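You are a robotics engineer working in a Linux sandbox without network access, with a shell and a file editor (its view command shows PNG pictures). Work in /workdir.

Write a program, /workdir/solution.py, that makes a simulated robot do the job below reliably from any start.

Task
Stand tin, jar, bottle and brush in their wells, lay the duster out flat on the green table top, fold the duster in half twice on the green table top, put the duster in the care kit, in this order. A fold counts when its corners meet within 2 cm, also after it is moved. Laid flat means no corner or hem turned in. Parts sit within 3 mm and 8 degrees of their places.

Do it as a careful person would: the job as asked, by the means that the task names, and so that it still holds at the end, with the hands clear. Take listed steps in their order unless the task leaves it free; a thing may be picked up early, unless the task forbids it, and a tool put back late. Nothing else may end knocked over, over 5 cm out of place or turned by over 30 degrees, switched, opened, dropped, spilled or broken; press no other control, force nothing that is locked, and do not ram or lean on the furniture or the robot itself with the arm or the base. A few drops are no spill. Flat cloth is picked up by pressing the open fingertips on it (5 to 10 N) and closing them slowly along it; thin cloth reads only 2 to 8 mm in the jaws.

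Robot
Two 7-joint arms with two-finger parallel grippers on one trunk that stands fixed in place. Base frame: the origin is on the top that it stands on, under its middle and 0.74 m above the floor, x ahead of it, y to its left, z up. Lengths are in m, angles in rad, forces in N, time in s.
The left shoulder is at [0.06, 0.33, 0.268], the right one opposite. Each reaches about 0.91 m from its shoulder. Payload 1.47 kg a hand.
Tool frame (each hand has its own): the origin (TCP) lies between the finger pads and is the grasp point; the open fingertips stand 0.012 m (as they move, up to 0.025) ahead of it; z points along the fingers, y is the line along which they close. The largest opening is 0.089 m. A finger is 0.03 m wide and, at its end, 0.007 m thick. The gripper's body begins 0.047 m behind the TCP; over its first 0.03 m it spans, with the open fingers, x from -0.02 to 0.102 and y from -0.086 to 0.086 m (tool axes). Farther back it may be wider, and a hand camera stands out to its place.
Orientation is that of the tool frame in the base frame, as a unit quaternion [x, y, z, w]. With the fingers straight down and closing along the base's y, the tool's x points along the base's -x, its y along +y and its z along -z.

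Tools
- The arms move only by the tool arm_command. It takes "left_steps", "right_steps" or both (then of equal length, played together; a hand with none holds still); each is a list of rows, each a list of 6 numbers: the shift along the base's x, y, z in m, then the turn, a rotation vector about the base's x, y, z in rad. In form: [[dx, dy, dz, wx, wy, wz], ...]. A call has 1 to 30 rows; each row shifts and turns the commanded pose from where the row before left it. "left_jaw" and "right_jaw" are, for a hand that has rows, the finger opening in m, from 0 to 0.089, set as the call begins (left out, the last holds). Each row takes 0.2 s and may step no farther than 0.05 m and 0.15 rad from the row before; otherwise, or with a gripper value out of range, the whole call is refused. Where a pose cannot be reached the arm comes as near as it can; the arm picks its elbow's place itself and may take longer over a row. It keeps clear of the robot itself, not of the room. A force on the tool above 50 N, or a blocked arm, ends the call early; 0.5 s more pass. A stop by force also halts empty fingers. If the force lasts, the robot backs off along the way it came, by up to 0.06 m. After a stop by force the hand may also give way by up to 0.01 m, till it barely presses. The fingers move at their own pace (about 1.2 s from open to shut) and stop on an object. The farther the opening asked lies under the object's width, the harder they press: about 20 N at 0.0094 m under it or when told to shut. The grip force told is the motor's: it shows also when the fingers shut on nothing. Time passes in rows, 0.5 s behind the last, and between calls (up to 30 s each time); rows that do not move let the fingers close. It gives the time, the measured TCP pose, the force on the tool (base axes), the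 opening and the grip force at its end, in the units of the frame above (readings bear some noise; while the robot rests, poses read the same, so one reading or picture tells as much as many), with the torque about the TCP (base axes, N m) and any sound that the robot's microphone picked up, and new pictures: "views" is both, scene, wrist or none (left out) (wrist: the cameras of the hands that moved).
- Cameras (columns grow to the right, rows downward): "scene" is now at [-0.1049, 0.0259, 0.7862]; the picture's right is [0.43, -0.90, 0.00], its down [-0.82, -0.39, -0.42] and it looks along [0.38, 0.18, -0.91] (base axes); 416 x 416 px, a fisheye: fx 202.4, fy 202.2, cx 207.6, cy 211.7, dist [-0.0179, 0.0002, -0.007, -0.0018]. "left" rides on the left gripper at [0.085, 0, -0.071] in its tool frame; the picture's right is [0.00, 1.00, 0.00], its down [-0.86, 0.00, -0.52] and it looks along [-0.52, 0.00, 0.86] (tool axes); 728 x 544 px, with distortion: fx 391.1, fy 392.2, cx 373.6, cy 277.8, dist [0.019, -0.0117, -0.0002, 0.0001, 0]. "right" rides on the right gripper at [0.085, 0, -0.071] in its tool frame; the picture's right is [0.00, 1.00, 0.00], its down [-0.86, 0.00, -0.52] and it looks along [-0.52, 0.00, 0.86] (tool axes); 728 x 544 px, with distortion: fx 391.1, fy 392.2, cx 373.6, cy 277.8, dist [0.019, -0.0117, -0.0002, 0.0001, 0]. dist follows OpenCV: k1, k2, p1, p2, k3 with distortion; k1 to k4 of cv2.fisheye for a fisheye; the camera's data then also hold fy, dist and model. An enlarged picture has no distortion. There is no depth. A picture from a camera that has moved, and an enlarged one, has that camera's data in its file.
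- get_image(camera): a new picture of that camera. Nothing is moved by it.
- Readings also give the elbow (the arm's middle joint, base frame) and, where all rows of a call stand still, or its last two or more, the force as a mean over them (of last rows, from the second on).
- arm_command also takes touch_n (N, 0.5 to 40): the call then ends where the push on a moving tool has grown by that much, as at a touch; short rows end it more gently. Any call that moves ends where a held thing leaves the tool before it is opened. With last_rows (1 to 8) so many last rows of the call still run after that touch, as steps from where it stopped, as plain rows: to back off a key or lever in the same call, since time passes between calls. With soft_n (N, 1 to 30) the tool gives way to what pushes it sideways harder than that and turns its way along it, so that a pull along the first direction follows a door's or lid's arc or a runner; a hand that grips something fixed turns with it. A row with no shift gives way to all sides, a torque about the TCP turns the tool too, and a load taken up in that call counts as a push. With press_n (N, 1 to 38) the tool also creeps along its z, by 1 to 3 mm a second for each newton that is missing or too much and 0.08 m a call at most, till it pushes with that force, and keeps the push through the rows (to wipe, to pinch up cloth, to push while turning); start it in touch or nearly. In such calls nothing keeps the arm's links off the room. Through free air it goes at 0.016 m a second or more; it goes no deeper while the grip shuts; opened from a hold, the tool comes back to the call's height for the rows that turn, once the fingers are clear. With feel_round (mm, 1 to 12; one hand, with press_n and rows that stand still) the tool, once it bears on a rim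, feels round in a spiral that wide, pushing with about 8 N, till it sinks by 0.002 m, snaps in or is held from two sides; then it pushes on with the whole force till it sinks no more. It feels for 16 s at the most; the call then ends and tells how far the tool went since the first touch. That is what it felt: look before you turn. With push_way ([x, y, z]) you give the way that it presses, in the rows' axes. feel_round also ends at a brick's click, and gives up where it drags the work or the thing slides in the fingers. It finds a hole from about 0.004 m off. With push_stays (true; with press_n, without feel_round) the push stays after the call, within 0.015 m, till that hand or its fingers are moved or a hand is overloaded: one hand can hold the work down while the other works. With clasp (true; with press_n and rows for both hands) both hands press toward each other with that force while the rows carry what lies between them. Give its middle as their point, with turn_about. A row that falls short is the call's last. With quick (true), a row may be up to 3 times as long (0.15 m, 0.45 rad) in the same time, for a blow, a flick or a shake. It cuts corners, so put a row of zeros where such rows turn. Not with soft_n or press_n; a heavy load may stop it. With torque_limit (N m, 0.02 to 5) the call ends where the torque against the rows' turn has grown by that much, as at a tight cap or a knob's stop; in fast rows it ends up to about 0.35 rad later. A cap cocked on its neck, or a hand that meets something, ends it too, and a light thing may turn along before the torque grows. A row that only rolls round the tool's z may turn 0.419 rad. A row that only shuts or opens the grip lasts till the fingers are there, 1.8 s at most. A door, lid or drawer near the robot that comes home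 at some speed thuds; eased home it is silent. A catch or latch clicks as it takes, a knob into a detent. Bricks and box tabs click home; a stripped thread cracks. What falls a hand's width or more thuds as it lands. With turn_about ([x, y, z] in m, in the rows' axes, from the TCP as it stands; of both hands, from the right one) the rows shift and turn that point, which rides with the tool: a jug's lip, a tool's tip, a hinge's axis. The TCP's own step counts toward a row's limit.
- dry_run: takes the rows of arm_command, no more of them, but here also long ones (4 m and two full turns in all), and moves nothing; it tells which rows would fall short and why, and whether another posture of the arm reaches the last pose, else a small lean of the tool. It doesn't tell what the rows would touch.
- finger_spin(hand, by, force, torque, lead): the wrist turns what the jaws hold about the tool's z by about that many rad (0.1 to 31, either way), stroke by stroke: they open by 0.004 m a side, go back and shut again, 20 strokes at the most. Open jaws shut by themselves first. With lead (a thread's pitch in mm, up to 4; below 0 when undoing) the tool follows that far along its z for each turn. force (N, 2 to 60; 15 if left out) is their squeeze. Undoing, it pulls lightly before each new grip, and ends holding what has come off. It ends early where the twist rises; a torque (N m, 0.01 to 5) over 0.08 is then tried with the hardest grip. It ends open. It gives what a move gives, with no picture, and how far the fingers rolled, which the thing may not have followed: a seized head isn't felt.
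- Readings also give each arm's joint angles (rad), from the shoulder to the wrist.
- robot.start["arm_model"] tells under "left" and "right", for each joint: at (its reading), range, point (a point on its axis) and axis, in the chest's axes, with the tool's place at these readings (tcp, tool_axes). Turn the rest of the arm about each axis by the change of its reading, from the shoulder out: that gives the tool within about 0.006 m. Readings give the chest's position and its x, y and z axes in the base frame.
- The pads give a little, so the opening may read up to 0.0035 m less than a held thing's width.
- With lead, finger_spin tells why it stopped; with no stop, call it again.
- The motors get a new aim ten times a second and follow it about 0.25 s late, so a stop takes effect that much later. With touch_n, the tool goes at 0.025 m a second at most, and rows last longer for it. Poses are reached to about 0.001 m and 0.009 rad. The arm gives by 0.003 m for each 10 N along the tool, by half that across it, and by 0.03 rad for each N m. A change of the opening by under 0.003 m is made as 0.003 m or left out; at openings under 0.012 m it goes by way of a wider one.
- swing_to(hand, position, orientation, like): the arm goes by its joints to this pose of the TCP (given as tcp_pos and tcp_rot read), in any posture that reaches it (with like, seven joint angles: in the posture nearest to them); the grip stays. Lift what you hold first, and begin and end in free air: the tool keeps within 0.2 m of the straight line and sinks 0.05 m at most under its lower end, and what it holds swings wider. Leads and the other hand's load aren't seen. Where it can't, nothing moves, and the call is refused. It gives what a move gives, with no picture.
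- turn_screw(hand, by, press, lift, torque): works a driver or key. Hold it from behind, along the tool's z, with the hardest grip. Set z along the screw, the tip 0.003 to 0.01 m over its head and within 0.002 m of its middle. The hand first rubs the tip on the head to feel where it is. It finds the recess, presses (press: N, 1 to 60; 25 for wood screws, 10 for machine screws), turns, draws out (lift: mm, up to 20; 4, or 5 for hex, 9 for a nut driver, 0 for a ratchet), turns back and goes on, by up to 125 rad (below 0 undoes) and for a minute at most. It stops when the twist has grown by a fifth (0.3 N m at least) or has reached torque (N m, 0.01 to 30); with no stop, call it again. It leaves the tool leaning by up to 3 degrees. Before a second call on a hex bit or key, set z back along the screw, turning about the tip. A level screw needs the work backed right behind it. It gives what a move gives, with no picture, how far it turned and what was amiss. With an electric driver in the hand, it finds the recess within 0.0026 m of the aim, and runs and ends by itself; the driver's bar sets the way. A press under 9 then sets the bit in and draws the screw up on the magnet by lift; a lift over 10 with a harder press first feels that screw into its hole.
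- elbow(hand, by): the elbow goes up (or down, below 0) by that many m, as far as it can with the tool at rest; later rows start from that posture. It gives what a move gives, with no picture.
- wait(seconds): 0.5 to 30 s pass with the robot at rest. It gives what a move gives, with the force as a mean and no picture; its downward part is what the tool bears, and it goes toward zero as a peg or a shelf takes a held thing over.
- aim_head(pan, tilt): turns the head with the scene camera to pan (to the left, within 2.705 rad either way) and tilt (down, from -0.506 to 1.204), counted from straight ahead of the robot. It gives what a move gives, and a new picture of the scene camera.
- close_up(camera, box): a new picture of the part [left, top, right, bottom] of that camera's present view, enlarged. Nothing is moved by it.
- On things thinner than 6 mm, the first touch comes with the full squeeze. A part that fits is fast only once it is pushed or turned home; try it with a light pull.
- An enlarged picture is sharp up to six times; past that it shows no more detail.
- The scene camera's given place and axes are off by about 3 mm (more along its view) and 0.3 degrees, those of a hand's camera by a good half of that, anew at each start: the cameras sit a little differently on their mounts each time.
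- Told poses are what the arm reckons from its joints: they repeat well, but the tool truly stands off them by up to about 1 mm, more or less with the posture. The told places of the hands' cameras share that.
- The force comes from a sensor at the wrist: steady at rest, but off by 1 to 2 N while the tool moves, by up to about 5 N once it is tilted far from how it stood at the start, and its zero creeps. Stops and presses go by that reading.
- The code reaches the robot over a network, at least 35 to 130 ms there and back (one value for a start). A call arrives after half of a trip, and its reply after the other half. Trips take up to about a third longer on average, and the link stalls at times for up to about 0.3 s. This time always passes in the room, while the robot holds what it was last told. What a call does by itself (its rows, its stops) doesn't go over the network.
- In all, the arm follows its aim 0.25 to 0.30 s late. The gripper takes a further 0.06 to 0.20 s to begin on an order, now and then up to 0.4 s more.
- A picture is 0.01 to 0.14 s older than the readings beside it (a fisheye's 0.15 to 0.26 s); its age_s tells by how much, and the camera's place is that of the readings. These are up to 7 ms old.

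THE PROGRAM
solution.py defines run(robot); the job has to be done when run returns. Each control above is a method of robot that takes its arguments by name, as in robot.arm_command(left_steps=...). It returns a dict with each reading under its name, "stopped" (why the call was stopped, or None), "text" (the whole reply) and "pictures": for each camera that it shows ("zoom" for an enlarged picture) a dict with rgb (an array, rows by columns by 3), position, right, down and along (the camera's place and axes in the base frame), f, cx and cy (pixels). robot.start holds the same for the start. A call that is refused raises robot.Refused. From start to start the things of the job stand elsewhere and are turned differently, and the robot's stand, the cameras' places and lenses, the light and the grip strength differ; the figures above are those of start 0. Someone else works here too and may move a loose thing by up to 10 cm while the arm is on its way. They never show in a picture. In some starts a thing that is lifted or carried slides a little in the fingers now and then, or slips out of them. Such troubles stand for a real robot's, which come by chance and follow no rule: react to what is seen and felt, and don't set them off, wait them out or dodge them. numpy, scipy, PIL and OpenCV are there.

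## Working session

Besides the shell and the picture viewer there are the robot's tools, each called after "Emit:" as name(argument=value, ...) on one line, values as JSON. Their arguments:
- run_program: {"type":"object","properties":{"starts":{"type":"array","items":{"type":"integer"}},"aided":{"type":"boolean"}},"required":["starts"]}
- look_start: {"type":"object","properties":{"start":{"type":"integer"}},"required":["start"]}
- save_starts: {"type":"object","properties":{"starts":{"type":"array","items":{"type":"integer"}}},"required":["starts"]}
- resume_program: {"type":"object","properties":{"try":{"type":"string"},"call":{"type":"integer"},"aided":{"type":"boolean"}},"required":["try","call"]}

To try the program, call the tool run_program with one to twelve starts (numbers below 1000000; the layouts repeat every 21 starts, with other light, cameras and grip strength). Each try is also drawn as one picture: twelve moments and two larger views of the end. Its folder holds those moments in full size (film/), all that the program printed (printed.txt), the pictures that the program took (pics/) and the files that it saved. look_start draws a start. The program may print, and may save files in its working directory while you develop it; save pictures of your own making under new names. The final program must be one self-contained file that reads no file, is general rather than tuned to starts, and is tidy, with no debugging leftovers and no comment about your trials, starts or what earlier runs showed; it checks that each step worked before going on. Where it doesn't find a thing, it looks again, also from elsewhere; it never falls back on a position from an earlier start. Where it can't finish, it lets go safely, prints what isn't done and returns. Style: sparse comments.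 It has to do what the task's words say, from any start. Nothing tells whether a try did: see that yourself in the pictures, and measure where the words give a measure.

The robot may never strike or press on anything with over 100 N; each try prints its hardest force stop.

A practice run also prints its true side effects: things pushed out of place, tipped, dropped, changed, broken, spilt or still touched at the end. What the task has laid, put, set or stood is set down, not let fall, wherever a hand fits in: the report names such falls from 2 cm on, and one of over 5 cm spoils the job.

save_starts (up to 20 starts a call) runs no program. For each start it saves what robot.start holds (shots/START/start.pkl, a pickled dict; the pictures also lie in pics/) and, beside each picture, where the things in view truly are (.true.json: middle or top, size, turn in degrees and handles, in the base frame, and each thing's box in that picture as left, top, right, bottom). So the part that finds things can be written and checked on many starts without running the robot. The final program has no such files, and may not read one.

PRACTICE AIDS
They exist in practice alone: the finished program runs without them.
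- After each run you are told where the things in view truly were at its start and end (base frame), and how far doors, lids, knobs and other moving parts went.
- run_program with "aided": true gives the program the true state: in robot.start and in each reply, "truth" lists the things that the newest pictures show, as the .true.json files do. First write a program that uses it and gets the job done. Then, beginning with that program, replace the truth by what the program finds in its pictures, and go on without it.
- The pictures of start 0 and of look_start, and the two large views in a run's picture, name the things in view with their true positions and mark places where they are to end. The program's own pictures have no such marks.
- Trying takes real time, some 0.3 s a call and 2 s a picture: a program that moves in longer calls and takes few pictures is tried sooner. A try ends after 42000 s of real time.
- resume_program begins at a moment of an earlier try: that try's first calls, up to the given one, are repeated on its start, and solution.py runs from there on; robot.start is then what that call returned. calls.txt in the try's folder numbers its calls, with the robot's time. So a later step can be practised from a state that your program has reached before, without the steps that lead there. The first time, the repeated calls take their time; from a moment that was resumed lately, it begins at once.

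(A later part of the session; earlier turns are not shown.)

```bash
cd /workdir && cat src/85_fold.py src/90_run.py
```

```text
# ---------------------------------------------------------------- folding and packing

OVERHANG, BITE, SCOOP_JAW = 0.021, 0.024, 0.088
# The way of the lower fingertip out from under the cloth, as (distance outward, height).
LEAVE = ((0, 0), (0, 0), (0.008, 0.003), (0.016, 0.007), (0.024, 0.013), (0.031, 0.022), (0.033, 0.04), (0.033, 0.08))
# Leans of a folding hand at the start, on top and at the end; the flatter the hand, the less the cloth is strained.
LEANS = {"left": ((0.8, 1.1, 0.8), (0.8, 0.95, 0.7), (0.8, 0.8, 0.6), (0.7, 0.75, 0.55), (0.62, 0.65, 0.48), (0.55, 0.55, 0.4)),
         "right": ((0.8, 1.1, 0.8), (0.8, 1.1, 0.6), (0.8, 1.0, 0.42), (0.7, 0.9, 0.7), (0.7, 0.9, 0.42), (0.56, 0.7, 0.4))}
# How a packing hand ends: its lean, and how much of the way it has rolled from hanging cloth to lying cloth.
ENDINGS = ((0.58, 0.88), (0.5, 0.88), (0.58, 0.7), (0.5, 0.7), (0.42, 0.88), (0.42, 0.7), (0.68, 0.7), (0.5, 0.55), (0.34, 0.65))


class Spoilt(Retry):
    """The duster has to be laid flat again."""


class Piece:
    """The duster, flat or folded, as a rectangle with a side that is to face away from the robot."""

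    def __init__(self, rig, outline, yaw, size):
        self.rig, self.area, self.size, self.lengths, self.overhang = rig, outline.area, size, None, OVERHANG
        self.note(outline, yaw)

    def note(self, outline, yaw):
        """Its left and right side are measured from their near ends, as the far ones may droop over the table's edge."""
        frame = outline.frame()
        far_right, far_left, near_left, near_right = np.roll(frame, -(frame @ heading(yaw - np.pi / 4)).argmax(), 0)
        nears, fars = np.array([near_left, near_right]), np.array([far_left, far_right])
        self.outline, self.ways = outline, unit(fars - nears)
        for near, way in zip(nears, self.ways):
            along, across = local(outline.rim, np.r_[near, angle_of(way)]).T
            near += (along[np.abs(across) < 0.02].min(initial=-0.002) + 0.002) * way
        if self.lengths is None:
            self.lengths = np.linalg.norm(fars - nears, axis=1, keepdims=True)
        self.middles, self.yaw = nears + self.ways * self.lengths / 2, angle_of(self.ways.sum(0))

    def look(self, yaw):
        outline = overlook(self.rig, 0.25 + self.size[0] / 2)
        if not 0.84 < outline.area / self.area < 1.1:
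            raise Spoilt("the duster got rumpled")
        self.note(outline, yaw)

    def steer(self, start, goal):
        """Slide its far side from one (x, y, yaw) to another. A narrow piece turns with the fingers, though it lags;
        the whole cloth turns only as it is drawn from off its middle."""
        length, yaw = self.size[0], start[2]
        if self.size[1] < 0.75 * SIDE:
            spot, goal = [-min(0.1, length / 2), 0], goal - [0, 0, 0.015 * yaw + np.clip(2 * yaw, -0.027, 0.027)]
        else:
            move = placed([-length / 2, 0], goal) - self.middles.mean(0)
            move[1] *= abs(move[1]) > 0.012
            spot = np.clip(0.085 * unit(move) + 0.012 * yaw * perp(move) / (move @ move + 1e-9), -0.085, 0.085) - [length / 2, 0]
        if not slide(self.rig, *(np.r_[placed(spot, place), place[2]] for place in (start, goal))):
            raise Spoilt("no hand can slide the duster")

    def bring_to_edge(self, y):
        """Slide it till its far side juts out a little over the table's edge."""
        for play in (0.004, 0.004, 0.005, 0.006, 0.008, 0.012):
            ends, x = self.middles + self.ways * self.size[0] / 2, self.rig.edge + self.overhang
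            yaw = wrap(angle_of(ends[0] - ends[1]) - np.pi / 2)
            if abs(yaw) < 0.08 and np.abs(ends[:, 0] - x).max() < play and abs(ends[:, 1].mean() - y) < 2 * play:
                return
            self.steer(np.r_[ends.mean(0), yaw], np.array([x, y, 0.0]))
            self.rig.cloth, self.yaw = np.array([[x - self.size[0] / 2, y]]), 0.0
            self.look(0.0)
        raise Spoilt("the duster does not stay at the table's edge")


def scooping(hand, point, tilt, yaw, opening=0.0, roll=0.0, pitch=0.0):
    """Fingers that lean in from the hand's own side, with the tip of the lower one at a point."""
    sign = SIGN[hand]
    R = turned(yaw * UP) @ turned([0, pitch, 0]) @ turned([-sign * tilt, 0, 0]) @ down(np.pi * (sign > 0) - sign * roll)
    return point - tip_length(opening) * R[:, 2] + opening / 2 * np.sign(R[2, 1]) * R[:, 1], R


def arc(angle, roundness):
    """A point of the way over a fold: a gable (roundness 1) suits limp cloth, a circle (2) a stiff sheet."""
    return heading(angle) / np.linalg.norm(heading(angle), roundness)


def leaving(p, R):
    """Poses that draw parting fingers out from under the cloth."""
    p, out = p + 0.01 * np.sign(R[2, 1]) * R[:, 1], unit(at(-R[:, 2], 0.0))
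    return [(p + distance * out + z * UP, R) for distance, z in LEAVE]


def slip_out(rig, hands):
    rig.glide({hand: leaving(*rig.aims[hand]) for hand in hands}, {hand: 0.022 for hand in hands})


class Scoop:
    """A hold that leaves no crease: one finger goes under a corner that juts out over the table's far edge.
    The cloth curves up into the fingers, so on a narrow piece the hands have to close in on each other."""

    def __init__(self, rig, hand, middle, way, tilt, narrow):
        self.rig, self.hand, self.way, self.tilt = rig, hand, way, tilt
        self.out, self.yaw, self.give = SIGN[hand] * perp(way), -0.13 * SIGN[hand], 0.0065 if narrow else 0.001
        self.pivot = middle - BITE * self.out
        self.reach = (rig.edge + 0.0185 - self.pivot[0]) / way[0]
        self.point = self.pivot + self.reach * way - self.give * self.out
        spot = self.point + self.give * self.out * (0.2 if hand == "left" else 1)
        low = max(0.012 - SCOOP_JAW * np.sin(tilt), -0.04 if hand == "left" else -0.046)
        # Outward, ahead, up and the opening: the finger follows a drooping corner out as it lifts it.
        way = ((0.042 + 0.02 * narrow, 0, 0.04, SCOOP_JAW), (0.042, 0, low, SCOOP_JAW), (0, 0, low, SCOOP_JAW),
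               (0.006, 0.003, -0.02, SCOOP_JAW), (0.001, 0.001, -0.004, SCOOP_JAW), (0, 0, -0.001, 0.045), (0, 0, 0.002, 0.006))
        self.jaws = [jaw for *_, jaw in way]
        self.poses = [scooping(hand, at(spot + [x, SIGN[hand] * y], z), tilt, self.yaw, jaw) for y, x, z, jaw in way]

    def errand(self, poses):
        lifted = scooping(self.hand, at(self.point - 0.002 * self.way, 0.012), self.tilt, self.yaw)
        return Errand(self.rig, self.hand, [self.poses[0], lifted] + poses + leaving(*poses[-1])[-3:], SCOOP_JAW, True, self.poses[1:3])

    def folding(self, tilts, pitch, top, slack, roundness):
        """The errand that turns the corner over, onto the other end of its side, by a way that neither pulls nor pushes the rest."""
        poses = []
        for t in np.linspace(0, 1, 13)[1:]:
            along, rise = arc(np.pi * t, roundness)
            inward = self.give * (1 - 0.4 * t) + slack * np.sin(np.pi * t)
            point = at(self.pivot + self.reach * along * self.way - inward * self.out,
                       (0.006 + (top - 0.006) * t) * (1 - rise) + (self.reach + 0.002) * rise)
            tilt = np.interp(t, [0, 0.4, 0.55, 0.8], np.array(tilts)[[0, 1, 1, 2]])
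            yaw = self.yaw + 2 * t * (angle_of(self.way) - self.yaw)
            poses.append(scooping(self.hand, point, tilt, yaw, roll=np.pi * t, pitch=pitch * t))
        return self.errand(poses)

    def packing(self, here, there, way, top, tilt, share):
        """The errand that lets the packet hang from its far side and draws it into the tray, away from the robot or toward it."""
        def pose(place, x, z, roll, tilt):
            inward = 0.012 * (self.tilt - tilt) * SIGN[self.hand]
            return scooping(self.hand, at(placed([x, y - inward], place), z), tilt, self.yaw + place[2] - here[2], roll=roll)

        x, y = local(self.point, here)
        length, foot, poses = x + SIDE / 4, -SIDE / 4, []
        for angle in np.array([1, 2, 3]) * np.pi / 6:
            along, rise = arc(angle, 1.5)
            poses.append(pose(here, foot + length * along, 0.006 + length * rise, angle, self.tilt))
        poses += [pose(here + t * (there - here), foot + t * (way * (foot - 0.01) - foot), 0.25, np.pi / 2, tilt if t else self.tilt)
                  for t in np.arange(4) / 3]
        for t in np.linspace(0, 1, 6):
            along, rise = arc((1 - t) * np.pi / 2, 1.5)
            poses.append(pose(there, way * (foot - 0.01 + length * along), top * (1 - rise) + (length - BITE - 0.005) * rise,
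                              (1 - way * share * t ** 1.5) * np.pi / 2, tilt))
        return self.errand(poses)

    def take(self):
        rig, hand = self.rig, self.hand
        stops = [{hand: pose} for pose in self.poses]
        if play(rig, *stops[1:3], step=0.02, touch_n=10)["stopped"]:
            rig.edges.append(rig.edge + 0.004)
            rig.move(hand, *self.poses[0])
            return False
        play(rig, *stops[3:-2], step=0.012)
        for stop, jaw in zip(stops[-2:], self.jaws[-2:]):
            play(rig, stop, step=0.008, jaws={hand: jaw})
        rig.set_jaws({hand: 0.0})
        return holding(rig, hand, 0.0011)


def take_across(rig, piece, plans):
    """Take the corners, play the errands and let go. False if the hands cannot get there."""
    errands = [errand for _, errand in plans]
    if not get_ready(rig, errands):
        return False
    check_unmoved(rig, "left", piece.outline)
    stops = stops_of(errands)[2:-3]
    if all(scoop.take() for scoop, _ in plans[::-1]):
        play(rig, stops[0], step=0.004)
        squeeze(rig, weak_gaps(rig, HANDS))
    if not all(holding(rig, hand, 0.0009) for hand in HANDS):
        slip_out(rig, [hand for hand in HANDS if rig.opening(hand) < 0.02] or HANDS[1:])
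        piece.overhang = OVERHANG + 0.003
        raise Retry("the duster's corner is not between the fingers")
    if play(rig, *stops[1:], step=0.02)["stopped"]:
        reached = nearest(rig, stops)
        if reached < 0.6 * len(stops) and not all(holding(rig, hand) for hand in HANDS):
            convey(rig, *stops[reached::-1], step=0.02)
            slip_out(rig, HANDS)
            raise Retry("the duster slipped from one hand")
        convey(rig, *stops[reached:], step=0.02)
    slip_out(rig, HANDS)
    return True


def fold_plans(rig, first, middles, ways):
    """Pairs of holds and errands that fold the far end onto the near one, the flattest hands first."""
    bulges, *course = ([[-0.0015], [-0.0015]], 0.013, 0.011, 1.3) if first else ([[0.008], [0.005]], 0.015, 0.002, 1.5)
    for skipped in (0, 3, 5):
        plans = []
        for hand, middle, way in zip(HANDS, middles + bulges * ways, ways):
            scoops = ((Scoop(rig, hand, middle, way, tilts[0], not first), tilts, pitch)
                      for tilts in LEANS[hand][skipped:] for pitch in (0.35, 0.5, 0.2))
            options = ((scoop, scoop.folding(tilts, pitch, *course)) for scoop, tilts, pitch in scoops)
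            plans += itertools.islice((plan for plan in options if plan[1].postures), 1)
        if len(plans) < 2:
            return
        yield plans


def pack_plans(rig, middles, ways):
    """Pairs of holds and errands that take the packet into the tray, the gentlest first."""
    here, there = np.r_[middles.mean(0), angle_of(ways.sum(0))], np.r_[placed(TRAY, rig.kit), wrap(4 * rig.kit[2]) / 4]
    scoops = [Scoop(rig, hand, middle, way, 0.8, True) for hand, middle, way in zip(HANDS, middles, ways)]
    for top, way in itertools.product((0.024, 0.03), (1, -1)):
        options = []
        for scoop in scoops:
            plans = ((scoop, scoop.packing(here, there, way, top, *ending)) for ending in ENDINGS)
            options.append(list(itertools.islice((plan for plan in plans if plan[1].postures), 3)))
        yield from itertools.product(*options)


def work_from_edge(rig, piece, lanes, planner):
    """Slide the piece to the table's edge, in the first lane where the arms have room, and play the first plan that they can."""
    def roomy(y):
        middles = np.array([[rig.edge + OVERHANG - piece.size[0] / 2, y + sign * piece.size[1] / 2] for sign in (1, -1)])
        return any(planner(middles, np.eye(2)[[0, 0]]))

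    piece.bring_to_edge(next((y for y in lanes if roomy(y - 0.006) and roomy(y + 0.006)), lanes[0]))
    for leeway in (0.0, 0.005):
        if rig.eased(leeway, lambda: any(take_across(rig, piece, plans) for plans in planner(piece.middles, piece.ways))):
            return
    raise Retry("the hands have no room to move the duster")


def fold(rig, piece):
    first = piece.size[0] == piece.size[1]
    lanes = lane(rig, rig.table[3] - 0.39) + np.array([0, 0.008, -0.008, 0.016, 0.03]) if first else lane(rig) - np.array([0.02, 0, 0.04])
    work_from_edge(rig, piece, lanes, functools.partial(fold_plans, rig, first))
    rig.cloth = (piece.middles - piece.ways * SIDE / 4).mean(0)[None]


def pack(rig, piece):
    """Carry the folded duster by the side where its layers end, so that they stay together."""
    work_from_edge(rig, piece, lane(rig) + np.array([-0.02, 0, 0.02, 0.04]), functools.partial(pack_plans, rig))
    rig.cloth = placed(TRAY, rig.kit)[None]


def persist(rig, piece, step):
    """Try a step again for as long as the duster keeps its shape."""
    for _ in range(3):
        try:
            return step(rig, piece)
        except Spoilt:
            raise
        except Retry as trouble:
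            print(trouble)
            release(rig)
            piece.look(piece.yaw)
    raise Spoilt("the step keeps failing")


def check_fold(rig, size, fill, hands, play):
    """The outline of what was just let go. It has to fill a rectangle of this size, and its layers have to meet under these hands."""
    nears = [tips(rig, hand)[:2] for hand in hands]
    outline = measure(rig, 0.25 + size[1] / 2)
    if (outline.size() - size > play + np.array([0.002, 0.008])).any() or outline.area < fill * np.prod(size):
        raise Spoilt("the duster is not folded square")
    if any(corner_spread(rig, outline, near) > play for near in nears):
        raise Spoilt("the duster's corners do not meet")
    return outline


def put_away(rig):
    """Lay the duster flat, fold it twice and pack it; after a poor fold, begin again."""
    rig.berth = 0.008
    for attempt in itertools.count():
        try:
            if "left" not in rig.mounts and rig.park("right"):
                rig.calibrate("left", np.array([min(rig.kit[0], 0.4), max(rig.kit[1] + 0.06, -0.1)]))
            outline = flatten(rig, anew=attempt > 0)
            side, play = np.median(outline.widths()), 0.015 + 0.0005 * min(attempt, 4)
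            # A quarter turn to the left before each next step brings the open corners to the far right.
            persist(rig, Piece(rig, outline, 0.0, (side, side)), fold)
            outline = check_fold(rig, (side / 2, side), 0.88, HANDS, play)
            persist(rig, Piece(rig, outline, -np.pi / 2, (side, side / 2)), fold)
            outline = check_fold(rig, (side / 2, side / 2), 0.88, ["right"], play + 0.001)
            persist(rig, Piece(rig, outline, -np.pi / 2, (side / 2, side / 2)), pack)
            outline = check_fold(rig, (side / 2, side / 2), 0.8, ["right"], play + 0.002)
            if box(TRAY_HALF + 0.002, TRAY)(local(outline.rim, rig.kit)).all():
                return
            print("the duster does not lie inside the tray")
        except Retry as trouble:
            print(trouble)
            release(rig)
        if rig.state["clock"] > PATIENCE - 400:
            raise GiveUp("the duster does not lie neatly folded in the kit")

def check_wells(rig):
    """See that every item still stands in its well, and stand again any that does not."""
    doubtful, spot = ITEMS, placed(INSERT / 2, rig.kit)
    for turn in (0.0, 1.2, -1.2):
        if doubtful:
            view = rig.outlook("right", at(spot, 0.19), down(rig.arms["right"].bearing(spot) + turn))
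            doubtful = [item for item in doubtful if not seated(rig, item, view)]
    for item in doubtful:
        stand(rig, item)


def run(robot):
    rig = Lookout(robot)
    steps = {"finding the table": rig.find_table}
    steps |= {f"the {item.name} in its well": functools.partial(stand, rig, item) for item in ITEMS}
    steps |= {"checking the wells": functools.partial(check_wells, rig),
              "the duster laid flat, folded twice and put in the kit": functools.partial(put_away, rig),
              "the last check of the wells": functools.partial(check_wells, rig)}
    try:
        for name in list(steps):
            steps[name]()
            del steps[name]
    except (GiveUp, Retry) as trouble:
        print(f"Stopped: {trouble}. Not done: {'; '.join(steps)}.")
    for clear in [functools.partial(release, rig)] + [functools.partial(rig.park, hand) for hand in HANDS]:
        with contextlib.suppress(Retry):
            clear()
```

```bash
cd /workdir && cat src/65_outline.py src/80_flatten.py
```

```text
# ---------------------------------------------------------------- the duster's outline

SIDE, CELL = 0.289, 0.0015


def bend_of(rim, steps):
    a, b = rim - np.roll(rim, steps, 0), np.roll(rim, -steps, 0) - rim
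    return np.arctan2(cross2(a, b), (a * b).sum(1))


class Corner:
    """A convex bend of the outline. Its quality tells how much it looks like one of the cloth's own corners."""

    def __init__(self, rim, index):
        def legs(near, far):
            steps = np.arange(int(near / CELL), int(far / CELL))
            return [rim[(index + sign * steps) % len(rim)] for sign in (1, -1)]

        self.index, self.point = index, rim[index]
        near, far = ([unit(leg.mean(0) - self.point) for leg in legs(*span)] for span in ((0.008, 0.02), (0.03, 0.055)))
        self.angle, tip = (np.arccos(np.clip(a @ b, -1, 1)) for a, b in (far, near))
        self.inward = unit(perp(far[0] - far[1]))
        bent = max(abs(cross2(a, b)) for a, b in zip(near, far))
        square = np.interp(np.degrees(self.angle), [25, 60, 80, 98, 125, 160], [0.55, 0.6, 1.0, 1.0, 0.35, 0.1])
        self.quality = square * np.interp(tip - self.angle, [0.15, 0.7], [1.0, 0.7]) * np.interp(bent, [0.15, 0.5], [1.0, 0.8])


class Outline:
    def __init__(self, grid, mask, view=None):
        self.grid, self.mask, self.points, self.view = grid, mask, grid[mask], view
        self.area, self.centre = mask.sum() * CELL ** 2, grid[mask].mean(0)
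        self.share, self.depth = self.area / SIDE ** 2, ndimage.distance_transform_edt(mask) * CELL
        rim = max(cv2.findContours(mask.astype(np.uint8), cv2.RETR_EXTERNAL, cv2.CHAIN_APPROX_NONE)[0], key=len)[:, 0]
        rim = ndimage.gaussian_filter1d(grid[rim[:, 1], rim[:, 0]], 0.8, axis=0, mode="wrap")
        rim = rim if cross2(rim, np.roll(rim, -1, 0)).sum() > 0 else rim[::-1]
        run = np.r_[0, np.linalg.norm(np.diff(rim, axis=0), axis=1).cumsum()]
        self.rim = rim = np.stack([np.interp(np.arange(0, run[-1], CELL), run, v) for v in rim.T], -1)
        bend = (bend_of(rim, 6) + bend_of(rim, 20)) / 2
        peaks = np.flatnonzero((bend == ndimage.maximum_filter1d(bend, 41, mode="wrap")) & (bend > 0.4))
        self.corners = [Corner(rim, index) for index in peaks]

    def inside(self, points):
        """How deep in the outline the points lie."""
        where = (np.asarray(points) - self.grid[0, 0]) / CELL
        return ndimage.map_coordinates(self.depth, np.moveaxis(np.atleast_2d(where), -1, 0), order=1)

    def chord(self, a, b):
        """The ends of the outline's chord on the line through two points."""
        points = a + np.arange(-0.2, 0.5, 0.001)[:, None] * unit(b - a)
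        inside = self.inside(points) > CELL / 2
        return points[inside][[0, -1]] if inside.any() else np.array([a, a])

    def quad(self):
        """The four points of the rim that reach farthest toward the corners of its box, counterclockwise."""
        yaw = np.radians(cv2.minAreaRect(self.rim.astype(np.float32))[2])
        return np.array([self.rim[(self.rim @ heading(yaw + (k + 0.5) * np.pi / 2)).argmax()] for k in range(4)])

    def size(self):
        """The sides of its box, the shorter first."""
        return np.sort(cv2.minAreaRect(self.rim.astype(np.float32))[1])

    def frame(self):
        """The points where the hems, drawn on straight, would meet."""
        quad, found = self.quad(), []
        for k, point in enumerate(quad):
            normals, offsets = [], []
            for step in (1, -1):
                along, way = unit(quad[(k + step) % 4] - point), self.rim - point
                hem = self.rim[(np.abs(way @ along - 0.075) < 0.045) & (np.abs(way @ perp(along)) < 0.04)]
                fit = cv2.fitLine(1000 * hem, cv2.DIST_L1, 0, 0.01, 0.001).reshape(2, 2) if len(hem) > 20 else (along, 1000 * point)
                normals.append(perp(fit[0]))
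                offsets.append(normals[-1] @ fit[1] / 1000)
            found.append(np.linalg.lstsq(normals, offsets, rcond=None)[0])
        return np.array(found)

    def shortfalls(self):
        """How far the rim stays behind each of those points."""
        frame = self.frame()
        outs = unit(frame - self.centre)
        return (frame * outs).sum(1) - (self.rim @ outs.T).max(0)

    def gaps(self):
        """The middle of a square of the cloth's size round it, the ways that its sides face and the bare area along each."""
        middle, _, degrees = cv2.minAreaRect(self.rim.astype(np.float32))
        yaws, points = wrap(np.radians(degrees) + np.arange(4) * np.pi / 2), plan_grid([SIDE / 2 - 0.024, 0], [0.022, SIDE / 2 - 0.002], CELL)
        bare = [(self.inside(placed(points, np.r_[middle, yaw]).reshape(-1, 2)) < CELL / 2).sum() * CELL ** 2 for yaw in yaws]
        return np.array(middle), yaws, np.array(bare)

    def widths(self):
        """From hem to hem, at several places along each pair of hems."""
        a, b, c, d = self.frame()
        return np.array([[norm(np.diff(self.chord(p + t * (q - p), s + t * (r - s)), axis=0)) for t in np.linspace(0.1, 0.9, 8)]
                         for p, q, r, s in ((a, b, c, d), (b, c, d, a))])


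def largest(mask):
    labels = ndimage.label(mask)[0]
    return labels == 1 + np.bincount(labels.ravel(), minlength=2)[1:].argmax()


def cloth_in(view, points, kit):
    """How far the points show cloth, with the pale sheen on its folds, and how far they are in sight."""
    (orange, seen), warm = view.sample("orange", points), view.sample("warm", points)[0]
    beside, between = ndimage.binary_dilation(orange > 0.5, iterations=3), ndimage.binary_closing(orange > 0.5, iterations=4)
    return np.where(np.where(box(KIT_HALF)(local(points, kit)), between, beside), warm, orange), seen


def outline_in(views, grid, kit):
    """The cloth's outline from these views, or None, and the points of it that border on what is not in sight."""
    hits, seen = np.zeros((2,) + grid.shape[:2], np.float32)
    for view in views:
        more, shown = cloth_in(view, at(grid, 0.003 + TRAY_FLOOR * box(KIT_HALF)(local(grid, kit))), kit)
        hits, seen = np.where((shown > 0.99) & (seen <= 0.99), more, hits), np.maximum(seen, shown)
    mask = ndimage.binary_fill_holes(largest(ndimage.binary_opening(hits > 0.5)))
    if mask.sum() * CELL ** 2 < 0.002:
        return None, []
    return Outline(grid, mask, views[-1]), grid[ndimage.binary_dilation(mask, iterations=3) & ~mask & (seen < 0.99)]


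def view_from_above(rig, spot, height):
    """A picture with the spot in the gap between the fingers."""
    for hand, yaw in itertools.product(HANDS, (0.0, -0.4, 0.4, -0.8)):
        R = down(yaw, 0.42)
        p = at(spot, height) - R @ LENS
        if rig.park(other(hand)) and rig.travel(hand, p, R, 0.089):
            return rig.look(hand)
    return rig.outlook("left", *PARKED["left"])


def overlook(rig, height=0.46):
    """The duster's whole outline as it lies now."""
    x0, x1, y0, y1 = rig.table + [0, 0.08, 0, 0]
    y0 = min(y0, rig.kit[1] - 0.2)
    grid = plan_grid([(x0 + x1) / 2, (y0 + y1) / 2], [(x1 - x0) / 2, (y1 - y0) / 2], CELL)
    spot = rig.cloth.mean(0) if len(rig.cloth) else np.array([0.35, 0.15])
    views, outline = [], None
    for elsewhere in ([0.35, 0.15], [0.35, -0.15], [0.25, 0.25], [0.45, 0.0]):
        views.append(view_from_above(rig, np.clip(spot, [0.3, -0.32], [0.5, 0.25]), height))
        rig.extend_table(views[-1])
        rig.find_edge(views[-1])
        rig.fit_kit(views[-1])
        outline, cut = outline_in(views, grid, rig.kit)
        if outline and len(cut) < 20:
            break
        spot, height = (np.array(elsewhere), 0.46) if outline is None else ((cut.mean(0) + outline.centre) / 2, height)
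    if outline is None or len(cut) > 150:
        raise Retry("the duster is not in sight")
    rig.cloth = outline.points[::40]
    return outline


def measure(rig, height):
    """The outline as seen from straight above its middle."""
    before, outline = rig.cloth.mean(0) if len(rig.cloth) else np.zeros(2), overlook(rig, height)
    return outline if norm(outline.centre - before) < 0.025 else overlook(rig, height)


def corner_spread(rig, outline, near):
    """How far apart the layers end at this corner of the folded duster, as far as a close-up shows them:
    the tips that stand out against the ground, and that of the top layer."""
    corner = min(outline.quad(), key=lambda point: norm(point - near))
    out, height = unit(corner - outline.centre), 0.006 + TRAY_FLOOR * box(KIT_HALF)(local(corner, rig.kit))
    view, grid = rig.close_up(outline.view, at(corner - 0.018 * out, height)), plan_grid(corner - 0.018 * out, 0.03, 0.0002)
    uv = view.project(at(grid, height))
    cloth = ndimage.binary_fill_holes(largest(ndimage.gaussian_filter(view.pixels(view.colour("duster"), uv), 1.5) > 0.5))
    slope = ndimage.gaussian_gradient_magnitude(np.log(view.pixels(view.grey, uv, 1.0)), 2.0)
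    slope -= ndimage.grey_opening(slope, 13)
    if cloth.mean() < 0.1:
        raise Retry("the duster's corner is not in sight")
    hems = largest(~cloth | (slope > max(0.003, 4 * np.median(slope[cloth]))))
    layers = ndimage.label(ndimage.distance_transform_edt(~hems) > 12)[0]
    top = grid[layers == layers.flat[(grid @ out + (layers == 0)).argmin()]]
    rim = max(cv2.findContours(cloth.astype(np.uint8), cv2.RETR_EXTERNAL, cv2.CHAIN_APPROX_NONE)[0], key=len)[:, 0, ::-1]
    seen = ndimage.binary_erosion(view.pixels(view.clear, uv) > 0.99, iterations=12)
    bend = bend_of(rim, 10) * seen[tuple(rim.T)]
    sharp = rim[(bend > 0.85) & (bend == ndimage.maximum_filter1d(bend, 15, mode="wrap"))]
    ends = np.vstack([grid[tuple(sharp.T)], top[(top @ out).argmax()] + 0.005 * out])
    return cdist(ends, ends).max()


def check_unmoved(rig, hand, outline):
    """From a waiting hand's camera, see that no bare table shows inside the outline."""
    covered = outline.points[outline.depth[outline.mask] > 0.007]
    if (rig.look(hand).sample("table", at(covered, 0.0))[0] > 0.5).sum() * CELL ** 2 > 0.0003:
        raise Retry("the duster has moved")


# ---------------------------------------------------------------- laying the duster flat

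SIGN = {"left": 1, "right": -1}
SPAN, HANG = 0.214, 0.25
# How far from the far edge a draw toward the robot may end; the first leaves nothing hanging over it.
INWARD = (0.265, 0.2, 0.17)
PATIENCE = 3600


def lane(rig, least=0.12):
    """The middle of the free strip of table beside the kit."""
    edge = placed(KIT_HALF * np.array([[1, 1], [1, -1], [-1, 1], [-1, -1]]), rig.kit)[:, 1].max()
    return max(edge + SIDE / 2 + 0.025, least)


class Grip:
    """A pinch in the midst of the cloth; the ridge that it raises runs along out."""

    force, low, clear, jaw = 9, 0.016, 0.36, 0.06

    def __init__(self, point, yaw):
        self.point, self.yaw, self.out = point, yaw, heading(yaw)

    def approach(self, rig, hand):
        return [level(rig, hand, at(self.point, z), self.yaw, opening)
                for z, opening in ((0.06, self.jaw), (self.low, self.jaw), (0.035, 0.0))]


class Hold(Grip):
    """A pinch across a corner. Its ridge keeps the tip from drooping, so that it does not land tucked under."""

    force, low, clear, jaw = 8, 0.008, 0.2, 0.046

    def __init__(self, corner, flip):
        depth = np.interp(np.degrees(corner.angle), [50, 90, 140], [0.048, 0.041, 0.03])
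        super().__init__(corner.point + depth * corner.inward, angle_of(-corner.inward) + flip * np.pi)
        self.out = -corner.inward


def holds_at(corner):
    return [Hold(corner, flip) for flip in (0, 1)]


class Lay:
    """The way of two hands that hang the cloth from a corner each and draw it onto the table, the same face up.
    Toward the robot it is drawn in over the table's far edge, which turns out what is tucked under."""

    def __init__(self, rig, corners, margin=0.0):
        across = corners["left"].point - corners["right"].point
        self.rig, self.width = rig, norm(across)
        self.centre, self.turn = corners["right"].point + across / 2, wrap(np.pi / 2 - angle_of(across))
        self.way = np.sign(sum(corner.inward for corner in corners.values()) @ perp(across))
        self.hang, self.end = HANG if self.way > 0 else rig.table[1] - 0.06, rig.table[1] - margin
        self.left_over = (INWARD[0] - margin) * (self.way < 0)

    def out(self, hand):
        return unit([self.way, SIGN[hand]])

    def pose(self, hand, hold, share, centre, z, span):
        change = self.turn + wrap(angle_of(self.out(hand)) - angle_of(hold.out) - self.turn)
        point = centre + SIGN[hand] * span / 2 * heading(np.pi / 2 - (1 - share) * self.turn)
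        return (leaning if z > 0.05 else level)(self.rig, hand, at(point, z), hold.yaw + share * change)

    def lift(self, hand, hold):
        hang, span = np.array([self.hang, lane(self.rig)]), np.clip(self.width - 0.095, 0.1, 0.2)
        return [self.pose(hand, hold, share, self.centre + (hang - self.centre) * share ** 2, z, span)
                for share, z in ((0.1, 0.17), (0.55, 0.27), (1, 0.3))]

    def draw(self, hand, hold, span, wipe):
        edge = self.rig.table[1]
        path = ((edge + 0.015, 0.29), (edge + 0.015, 0.14), (edge - 0.1, 0.045)) if wipe else ((self.hang, 0.26),)
        return [self.pose(hand, hold, 1, np.array([x, lane(self.rig)]), z, span)
                for x, z in path + ((self.end + 0.012 * self.way, 0.03), (self.end, 0.008))]

    def errand(self, hand, hold):
        poses = hold.approach(self.rig, hand) + self.lift(hand, hold) + self.draw(hand, hold, SPAN, self.way < 0)
        aside = at(0.024 * self.out(hand) + [0.02 * self.way, 0], 0.0)
        poses += [(poses[-1][0] + aside + z * UP, poses[-1][1]) for z in (0.0, 0.08)]
        return Errand(self.rig, hand, poses, hold.jaw, True)


def lays(rig, pair, margins):
    """The ways to lay the cloth from this pair of corners, the best first."""
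    choices = [(Lay(rig, corners), corners) for corners in (dict(zip(HANDS, pair[::order])) for order in (1, -1))]
    for rough, corners in sorted(choices, key=lambda choice: abs(choice[0].turn) + 0.6 * choice[0].way):
        for lay in (Lay(rig, corners, margin) for margin in margins.get(rough.way, ()) if abs(rough.turn) < 2.3):
            options = [[(hold, lay.errand(hand, hold)) for hold in holds_at(corners[hand])] for hand in HANDS]
            for (left, first), (right, second) in itertools.product(*options):
                yield lay, dict(zip(HANDS, (left, right))), [first, second]


def spread(rig, pair, margins):
    """Hang the cloth from two corners and draw it onto the table. Gives where they lie then, or None if the hands cannot get at them."""
    for lay, holds, errands in lays(rig, pair, margins):
        if get_ready(rig, errands):
            break
    else:
        return None
    print('lay', lay.way, lay.way, round(lay.turn, 2), f'{np.degrees(lay.turn):.0f}', lay.left_over)
    take_up(rig, errands, Hold.force)
    convey(rig, *stops_of(errands)[3:7])
    span = tighten(rig, norm(holds["left"].point - holds["right"].point) - 0.025, SPAN)
    wipe = lay.way < 0 and all(holding(rig, hand) for hand in HANDS) and any(firm(rig, hand) for hand in HANDS)
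    print('span', round(span, 3), wipe, [(rig.opening(h), rig.state[h + '_finger_force']) for h in HANDS])
    convey(rig, *(dict(zip(HANDS, poses)) for poses in zip(*(lay.draw(hand, holds[hand], span, wipe) for hand in HANDS))))
    unpinch(rig, {hand: lay.out(hand) for hand in HANDS}, Hold.jaw + 0.002, 6, np.array([-0.02, 0.0]) if lay.way < 0 else np.zeros(2))
    held, spot = [tips(rig, hand)[:2] for hand in HANDS], np.array([lay.end + 0.08, lane(rig), 0.0])
    shift = np.array([-lay.left_over, 0.0]) * bool(lay.left_over and slide(rig, spot, spot - [lay.left_over, 0, 0]))
    rig.cloth = np.array([[lay.end - 0.11 * lay.way, lane(rig)]]) + shift
    return [point + shift for point in held]


def draw_out(rig, holds, ways):
    """Hang the cloth from one of these holds and draw it onto the table. False if no hand can get at any."""
    far, near = rig.table[1] - 0.1, rig.table[1] - 0.33
    for way, hand, hold in itertools.product(ways, HANDS[::-1], holds):
        start, end = (near - 0.03, far) if way > 0 else (far, near)
        yaw = hold.yaw + wrap(angle_of([way, 0]) - angle_of(hold.out))
        poses = hold.approach(rig, hand) + [leaning(rig, hand, at(hold.point, hold.clear), hold.yaw)]
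        poses += [leaning(rig, hand, np.array([start, lane(rig), z]), yaw) for z in (0.42, 0.35)]
        poses += [level(rig, hand, np.array([end + t * way, lane(rig), z]), yaw)
                  for t, z in ((0.012, 0.03), (0, 0.008), (0.03, 0.008), (0.03, 0.09))]
        errands = [Errand(rig, hand, poses, hold.jaw)]
        if get_ready(rig, errands):
            take_up(rig, errands, hold.force)
            convey(rig, *stops_of(errands)[3:-2])
            unpinch(rig, {hand: np.array([way, 0.0])}, hold.jaw, 6)
            rig.cloth = np.array([[(far + near) / 2, lane(rig)]])
            return True
    return False


def fetch(rig, outline):
    """Take the cloth wherever the fingers fit, and draw it onto the free part of the table."""
    points = outline.points[outline.depth[outline.mask] > 0.015]
    points = points[points[:, 0] < rig.table[1] - 0.05]
    picks = points[rig.chance.permutation(len(points))[:24]]
    return any(draw_out(rig, [Grip(point, rig.kit[2] + k * np.pi / 2) for k in range(4)], (1, -1)) for point in picks)


def promise(outline, a, b, held):
    """Roughly the log odds that two corners of the outline are neighbouring corners of the cloth:
    one stands far out, they face each other and little of the rim lies between them."""
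    span, between = b.point - a.point, abs(wrap(2 * np.pi * (b.index - a.index) / len(outline.rim)))
    again = all(was_held(corner, held) for corner in (a, b)) and outline.share < (0.9 if (a.point + span / 2)[0] < outline.centre[0] else 0.6)
    return (25 * max(norm(corner.point - outline.centre) for corner in (a, b)) + 0.4 * np.log(a.quality * b.quality) - again
            + 2 * min(a.inward @ unit(span), -b.inward @ unit(span)) - 1.7 * between - 80 * max(norm(span) - SIDE - 0.002, 0))


def was_held(corner, held):
    return any(norm(corner.point - point) < 0.07 for point in held)


def best_pairs(rig, outline, held):
    pairs = [(a, b) for a, b in itertools.combinations(outline.corners, 2) if 0.22 < norm(a.point - b.point) < SIDE + 0.04]
    return sorted(pairs, key=lambda pair: rig.chance.normal(0, 0.12) - promise(outline, *pair, held))[:5]


def home(rig):
    return np.array([rig.edge - 0.165, lane(rig) + 0.01, 0.0])


def square_up(rig, start, goal):
    """Slide the cloth from one (x, y, yaw) to another, turning it clear of the kit."""
    if abs(start[2]) < 0.1 and norm(start[:2] - goal[:2]) < 0.012:
        return True
    turning = [[max(rig.edge - 0.205, 0.378), lane(rig) + 0.04, start[2] * share] for share in (1, 0.5, 0)] * bool(abs(start[2]) > 0.4)
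    stops = [start, *turning, goal]
    if not (slide(rig, *stops) or turning and all(slide(rig, *leg) for leg in (stops[:3], stops[2:]))):
        return False
    rig.cloth = goal[None, :2]
    return True


def wipe_hem(rig, middle, yaw):
    """Slide a hem out over the table's far edge and back, which turns out what is tucked under it."""
    start = home(rig) - [0.03, 0, 0]
    return square_up(rig, np.r_[middle, yaw], home(rig)) and slide(rig, start, start + [0.12, 0, 0], start - [0.01, 0, 0])


def bend_back(rig, outline):
    """A corner that stands up springs back when pressed: pinch it and bend it over the other way."""
    shortfalls = outline.shortfalls()
    corner = outline.frame()[shortfalls.argmax()]
    out = unit(corner - outline.centre)
    hinge = corner - max(shortfalls.max(), 0.0205) * out
    way = ((0, 0.06, 0.044), (0, 0.007, 0.044), (-0.004, 0.02, 0), (-0.03, 0.05, 0), (-0.06, 0.052, 0), (-0.09, 0.035, 0),
           (-0.06, 0.052, 0), (-0.03, 0.05, 0), (0.002, 0.018, 0))
    for hand, yaw in itertools.product(HANDS, angle_of(out) + np.array([1, -1]) * np.pi / 2):
        R = down(yaw, pitch_for(rig, hand, at(hinge, 0.0), yaw))
        errands = [Errand(rig, hand, [tip_pose(at(hinge + t * out, z), R, opening) for t, z, opening in way], 0.044)]
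        if get_ready(rig, errands):
            descend(rig, stops_of(errands)[2])
            for jaw in (0.005, 0.0):
                rig.set_jaws({hand: jaw})
            if holding(rig, hand):
                convey(rig, *stops_of(errands)[3:], step=0.02)
            rig.set_jaws({hand: 0.04})
            rig.shift(hand, 0.06 * UP, step=0.02)
            return True
    return False


def suspect_hem(outline, wiped):
    """The way that a hem faces under which cloth may be tucked, or None. A corner is wiped with the hem that ends there on the right."""
    def fresh(yaw, spread):
        return (np.abs(wrap(yaw - wiped)) > spread).all()

    _, yaws, gaps = outline.gaps()
    hems = [(gap, yaw) for gap, yaw in zip(gaps, yaws) if fresh(yaw, 0.7) and gap > max(0.0008, 0.5 * gaps.max())]
    hems = hems if outline.widths().min() < 0.277 else []
    corners = [(shortfall, angle_of(point - outline.centre)) for shortfall, point in zip(outline.shortfalls(), outline.frame())]
    corners = [(shortfall, way) for shortfall, way in corners if shortfall > 0.0065 and fresh(way, 1.2)]
    if corners and not (hems and max(hems)[0] > 0.002):
        return yaws[np.abs(wrap(yaws - max(corners)[1] - np.pi / 4)).argmin()]
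    return max(hems)[1] if hems else None


def tidy(rig, outline, patience):
    """Turn out the hems and corners of a cloth that lies nearly flat; gives its outline and whether it is flat now."""
    wiped, bends = np.zeros(0), 0
    while outline.share > 0.86 and np.abs(outline.size() - SIDE + 0.006).max() < 0.032:
        yaw = suspect_hem(outline, wiped)
        if yaw is not None:
            if not wipe_hem(rig, outline.gaps()[0], yaw):
                break
            wiped = np.r_[wiped - yaw, 0.0]
        elif outline.shortfalls().max() > 0.0135:
            if bends > 1 or not bend_back(rig, outline):
                break
            bends += 1
        else:
            return outline, outline.share > 0.955 and outline.widths().min() > 0.275 - 0.002 * patience
        outline = measure(rig, 0.46)
    return outline, False


def present(rig, outline, pair, margins, x, yaw):
    """Slide the cloth till these corners are at x, with the rest toward yaw. Gives them as they should lie then, or None if it is of no use."""
    points = np.array([corner.point for corner in pair])
    away = perp(unit(points[0] - points[1]))
    deep = outline.points[outline.depth[outline.mask] > min(0.06, outline.depth.max() - 0.005)]
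    start = np.r_[deep[cdist(deep, [outline.centre]).argmin()], wrap(angle_of(away * (away @ (pair[0].inward + pair[1].inward))) - yaw)]
    goal, pair = at([x, home(rig)[1]] - local(points.mean(0), start), 0.0), copy.deepcopy(pair)
    for corner in pair:
        corner.point, corner.inward = placed(local(corner.point, start), goal), heading(angle_of(corner.inward) - start[2])
    if outline.depth.max() < 0.04 or abs(start[2]) < 0.3 and norm(start[:2] - goal[:2]) < 0.03:
        return None
    if not any(rehearse(rig, errands) for *_, errands in lays(rig, pair, margins)):
        return None
    if not square_up(rig, start, goal):
        raise Retry("no hand can slide the duster")
    return pair


def spread_best(rig, outline, held):
    """Spread the cloth from the best pair of corners that the hands can get at, where it lies or after a slide."""
    inward, either = {-1: INWARD}, {-1: INWARD, 1: [0.12 if outline.share < 0.6 else 0.085]}
    thorough = [(inward, None), (inward, (rig.edge - 0.3, 0.0)), (inward, (rig.edge - 0.25, 0.0))]
    quick = [(either, None), (either, (rig.edge - 0.07, np.pi))]
    for pair, (margins, station) in itertools.product(best_pairs(rig, outline, held), thorough + quick if outline.share > 0.5 else quick + thorough[1:]):
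        if station is None and (laid := spread(rig, pair, margins)):
            return laid
        if station and (expected := present(rig, outline, pair, margins, *station)):
            outline = overlook(rig)
            a, b = (min(outline.corners, key=lambda corner: norm(corner.point - wanted.point)) for wanted in expected)
            for choice in [(a, b)] * (a is not b) + best_pairs(rig, outline, []):
                if laid := spread(rig, choice, either):
                    return laid
            raise Retry("the hands cannot get at the duster's corners")
    return None


def lay_anew(rig, outline, held, one_handed):
    """Hang the cloth from its best corners and lay it down; gives the points where it was let go."""
    if box(KIT_HALF)(local(outline.points, rig.kit)).mean() > 0.3 and fetch(rig, outline):
        return []
    if not one_handed and (laid := spread_best(rig, outline, held)):
        return laid
    corners = sorted(outline.corners, key=lambda corner: corner.quality ** 2 * norm(corner.point - outline.centre)
                     * rig.chance.uniform(0.8, 1.0) * (0.2 if was_held(corner, held) else 1.0), reverse=True)
    if not any(draw_out(rig, holds_at(corner), (1, -1) if corner.inward[0] < 0 else (-1, 1)) for corner in corners):
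        fetch(rig, outline)
    return [min((tips(rig, hand) for hand in HANDS), key=lambda tip: tip[2])[:2]]


def flatten(rig, anew=False):
    """Gives the outline of the duster, laid flat; with anew it is laid afresh, however it lies."""
    best, stalls, held, near_misses = 0.0, 0, [], 0
    while rig.state["clock"] < PATIENCE:
        try:
            outline = overlook(rig)
            if not anew and outline.share > 0.86:
                outline, flat = tidy(rig, outline, min(near_misses, 4))
                if flat:
                    return outline
                near_misses, held = near_misses + (outline.share > 0.96), []
            best, stalls = (outline.share, 0) if outline.share > best + 0.05 else (best, stalls + 1)
            anew, held = False, lay_anew(rig, outline, held, outline.share < 0.27 or stalls > (3 if outline.share < 0.6 else 6))
            best *= len(held) == 2
        except Retry as trouble:
            print(trouble)
            release(rig)
    raise GiveUp("the duster is not laid flat")
```

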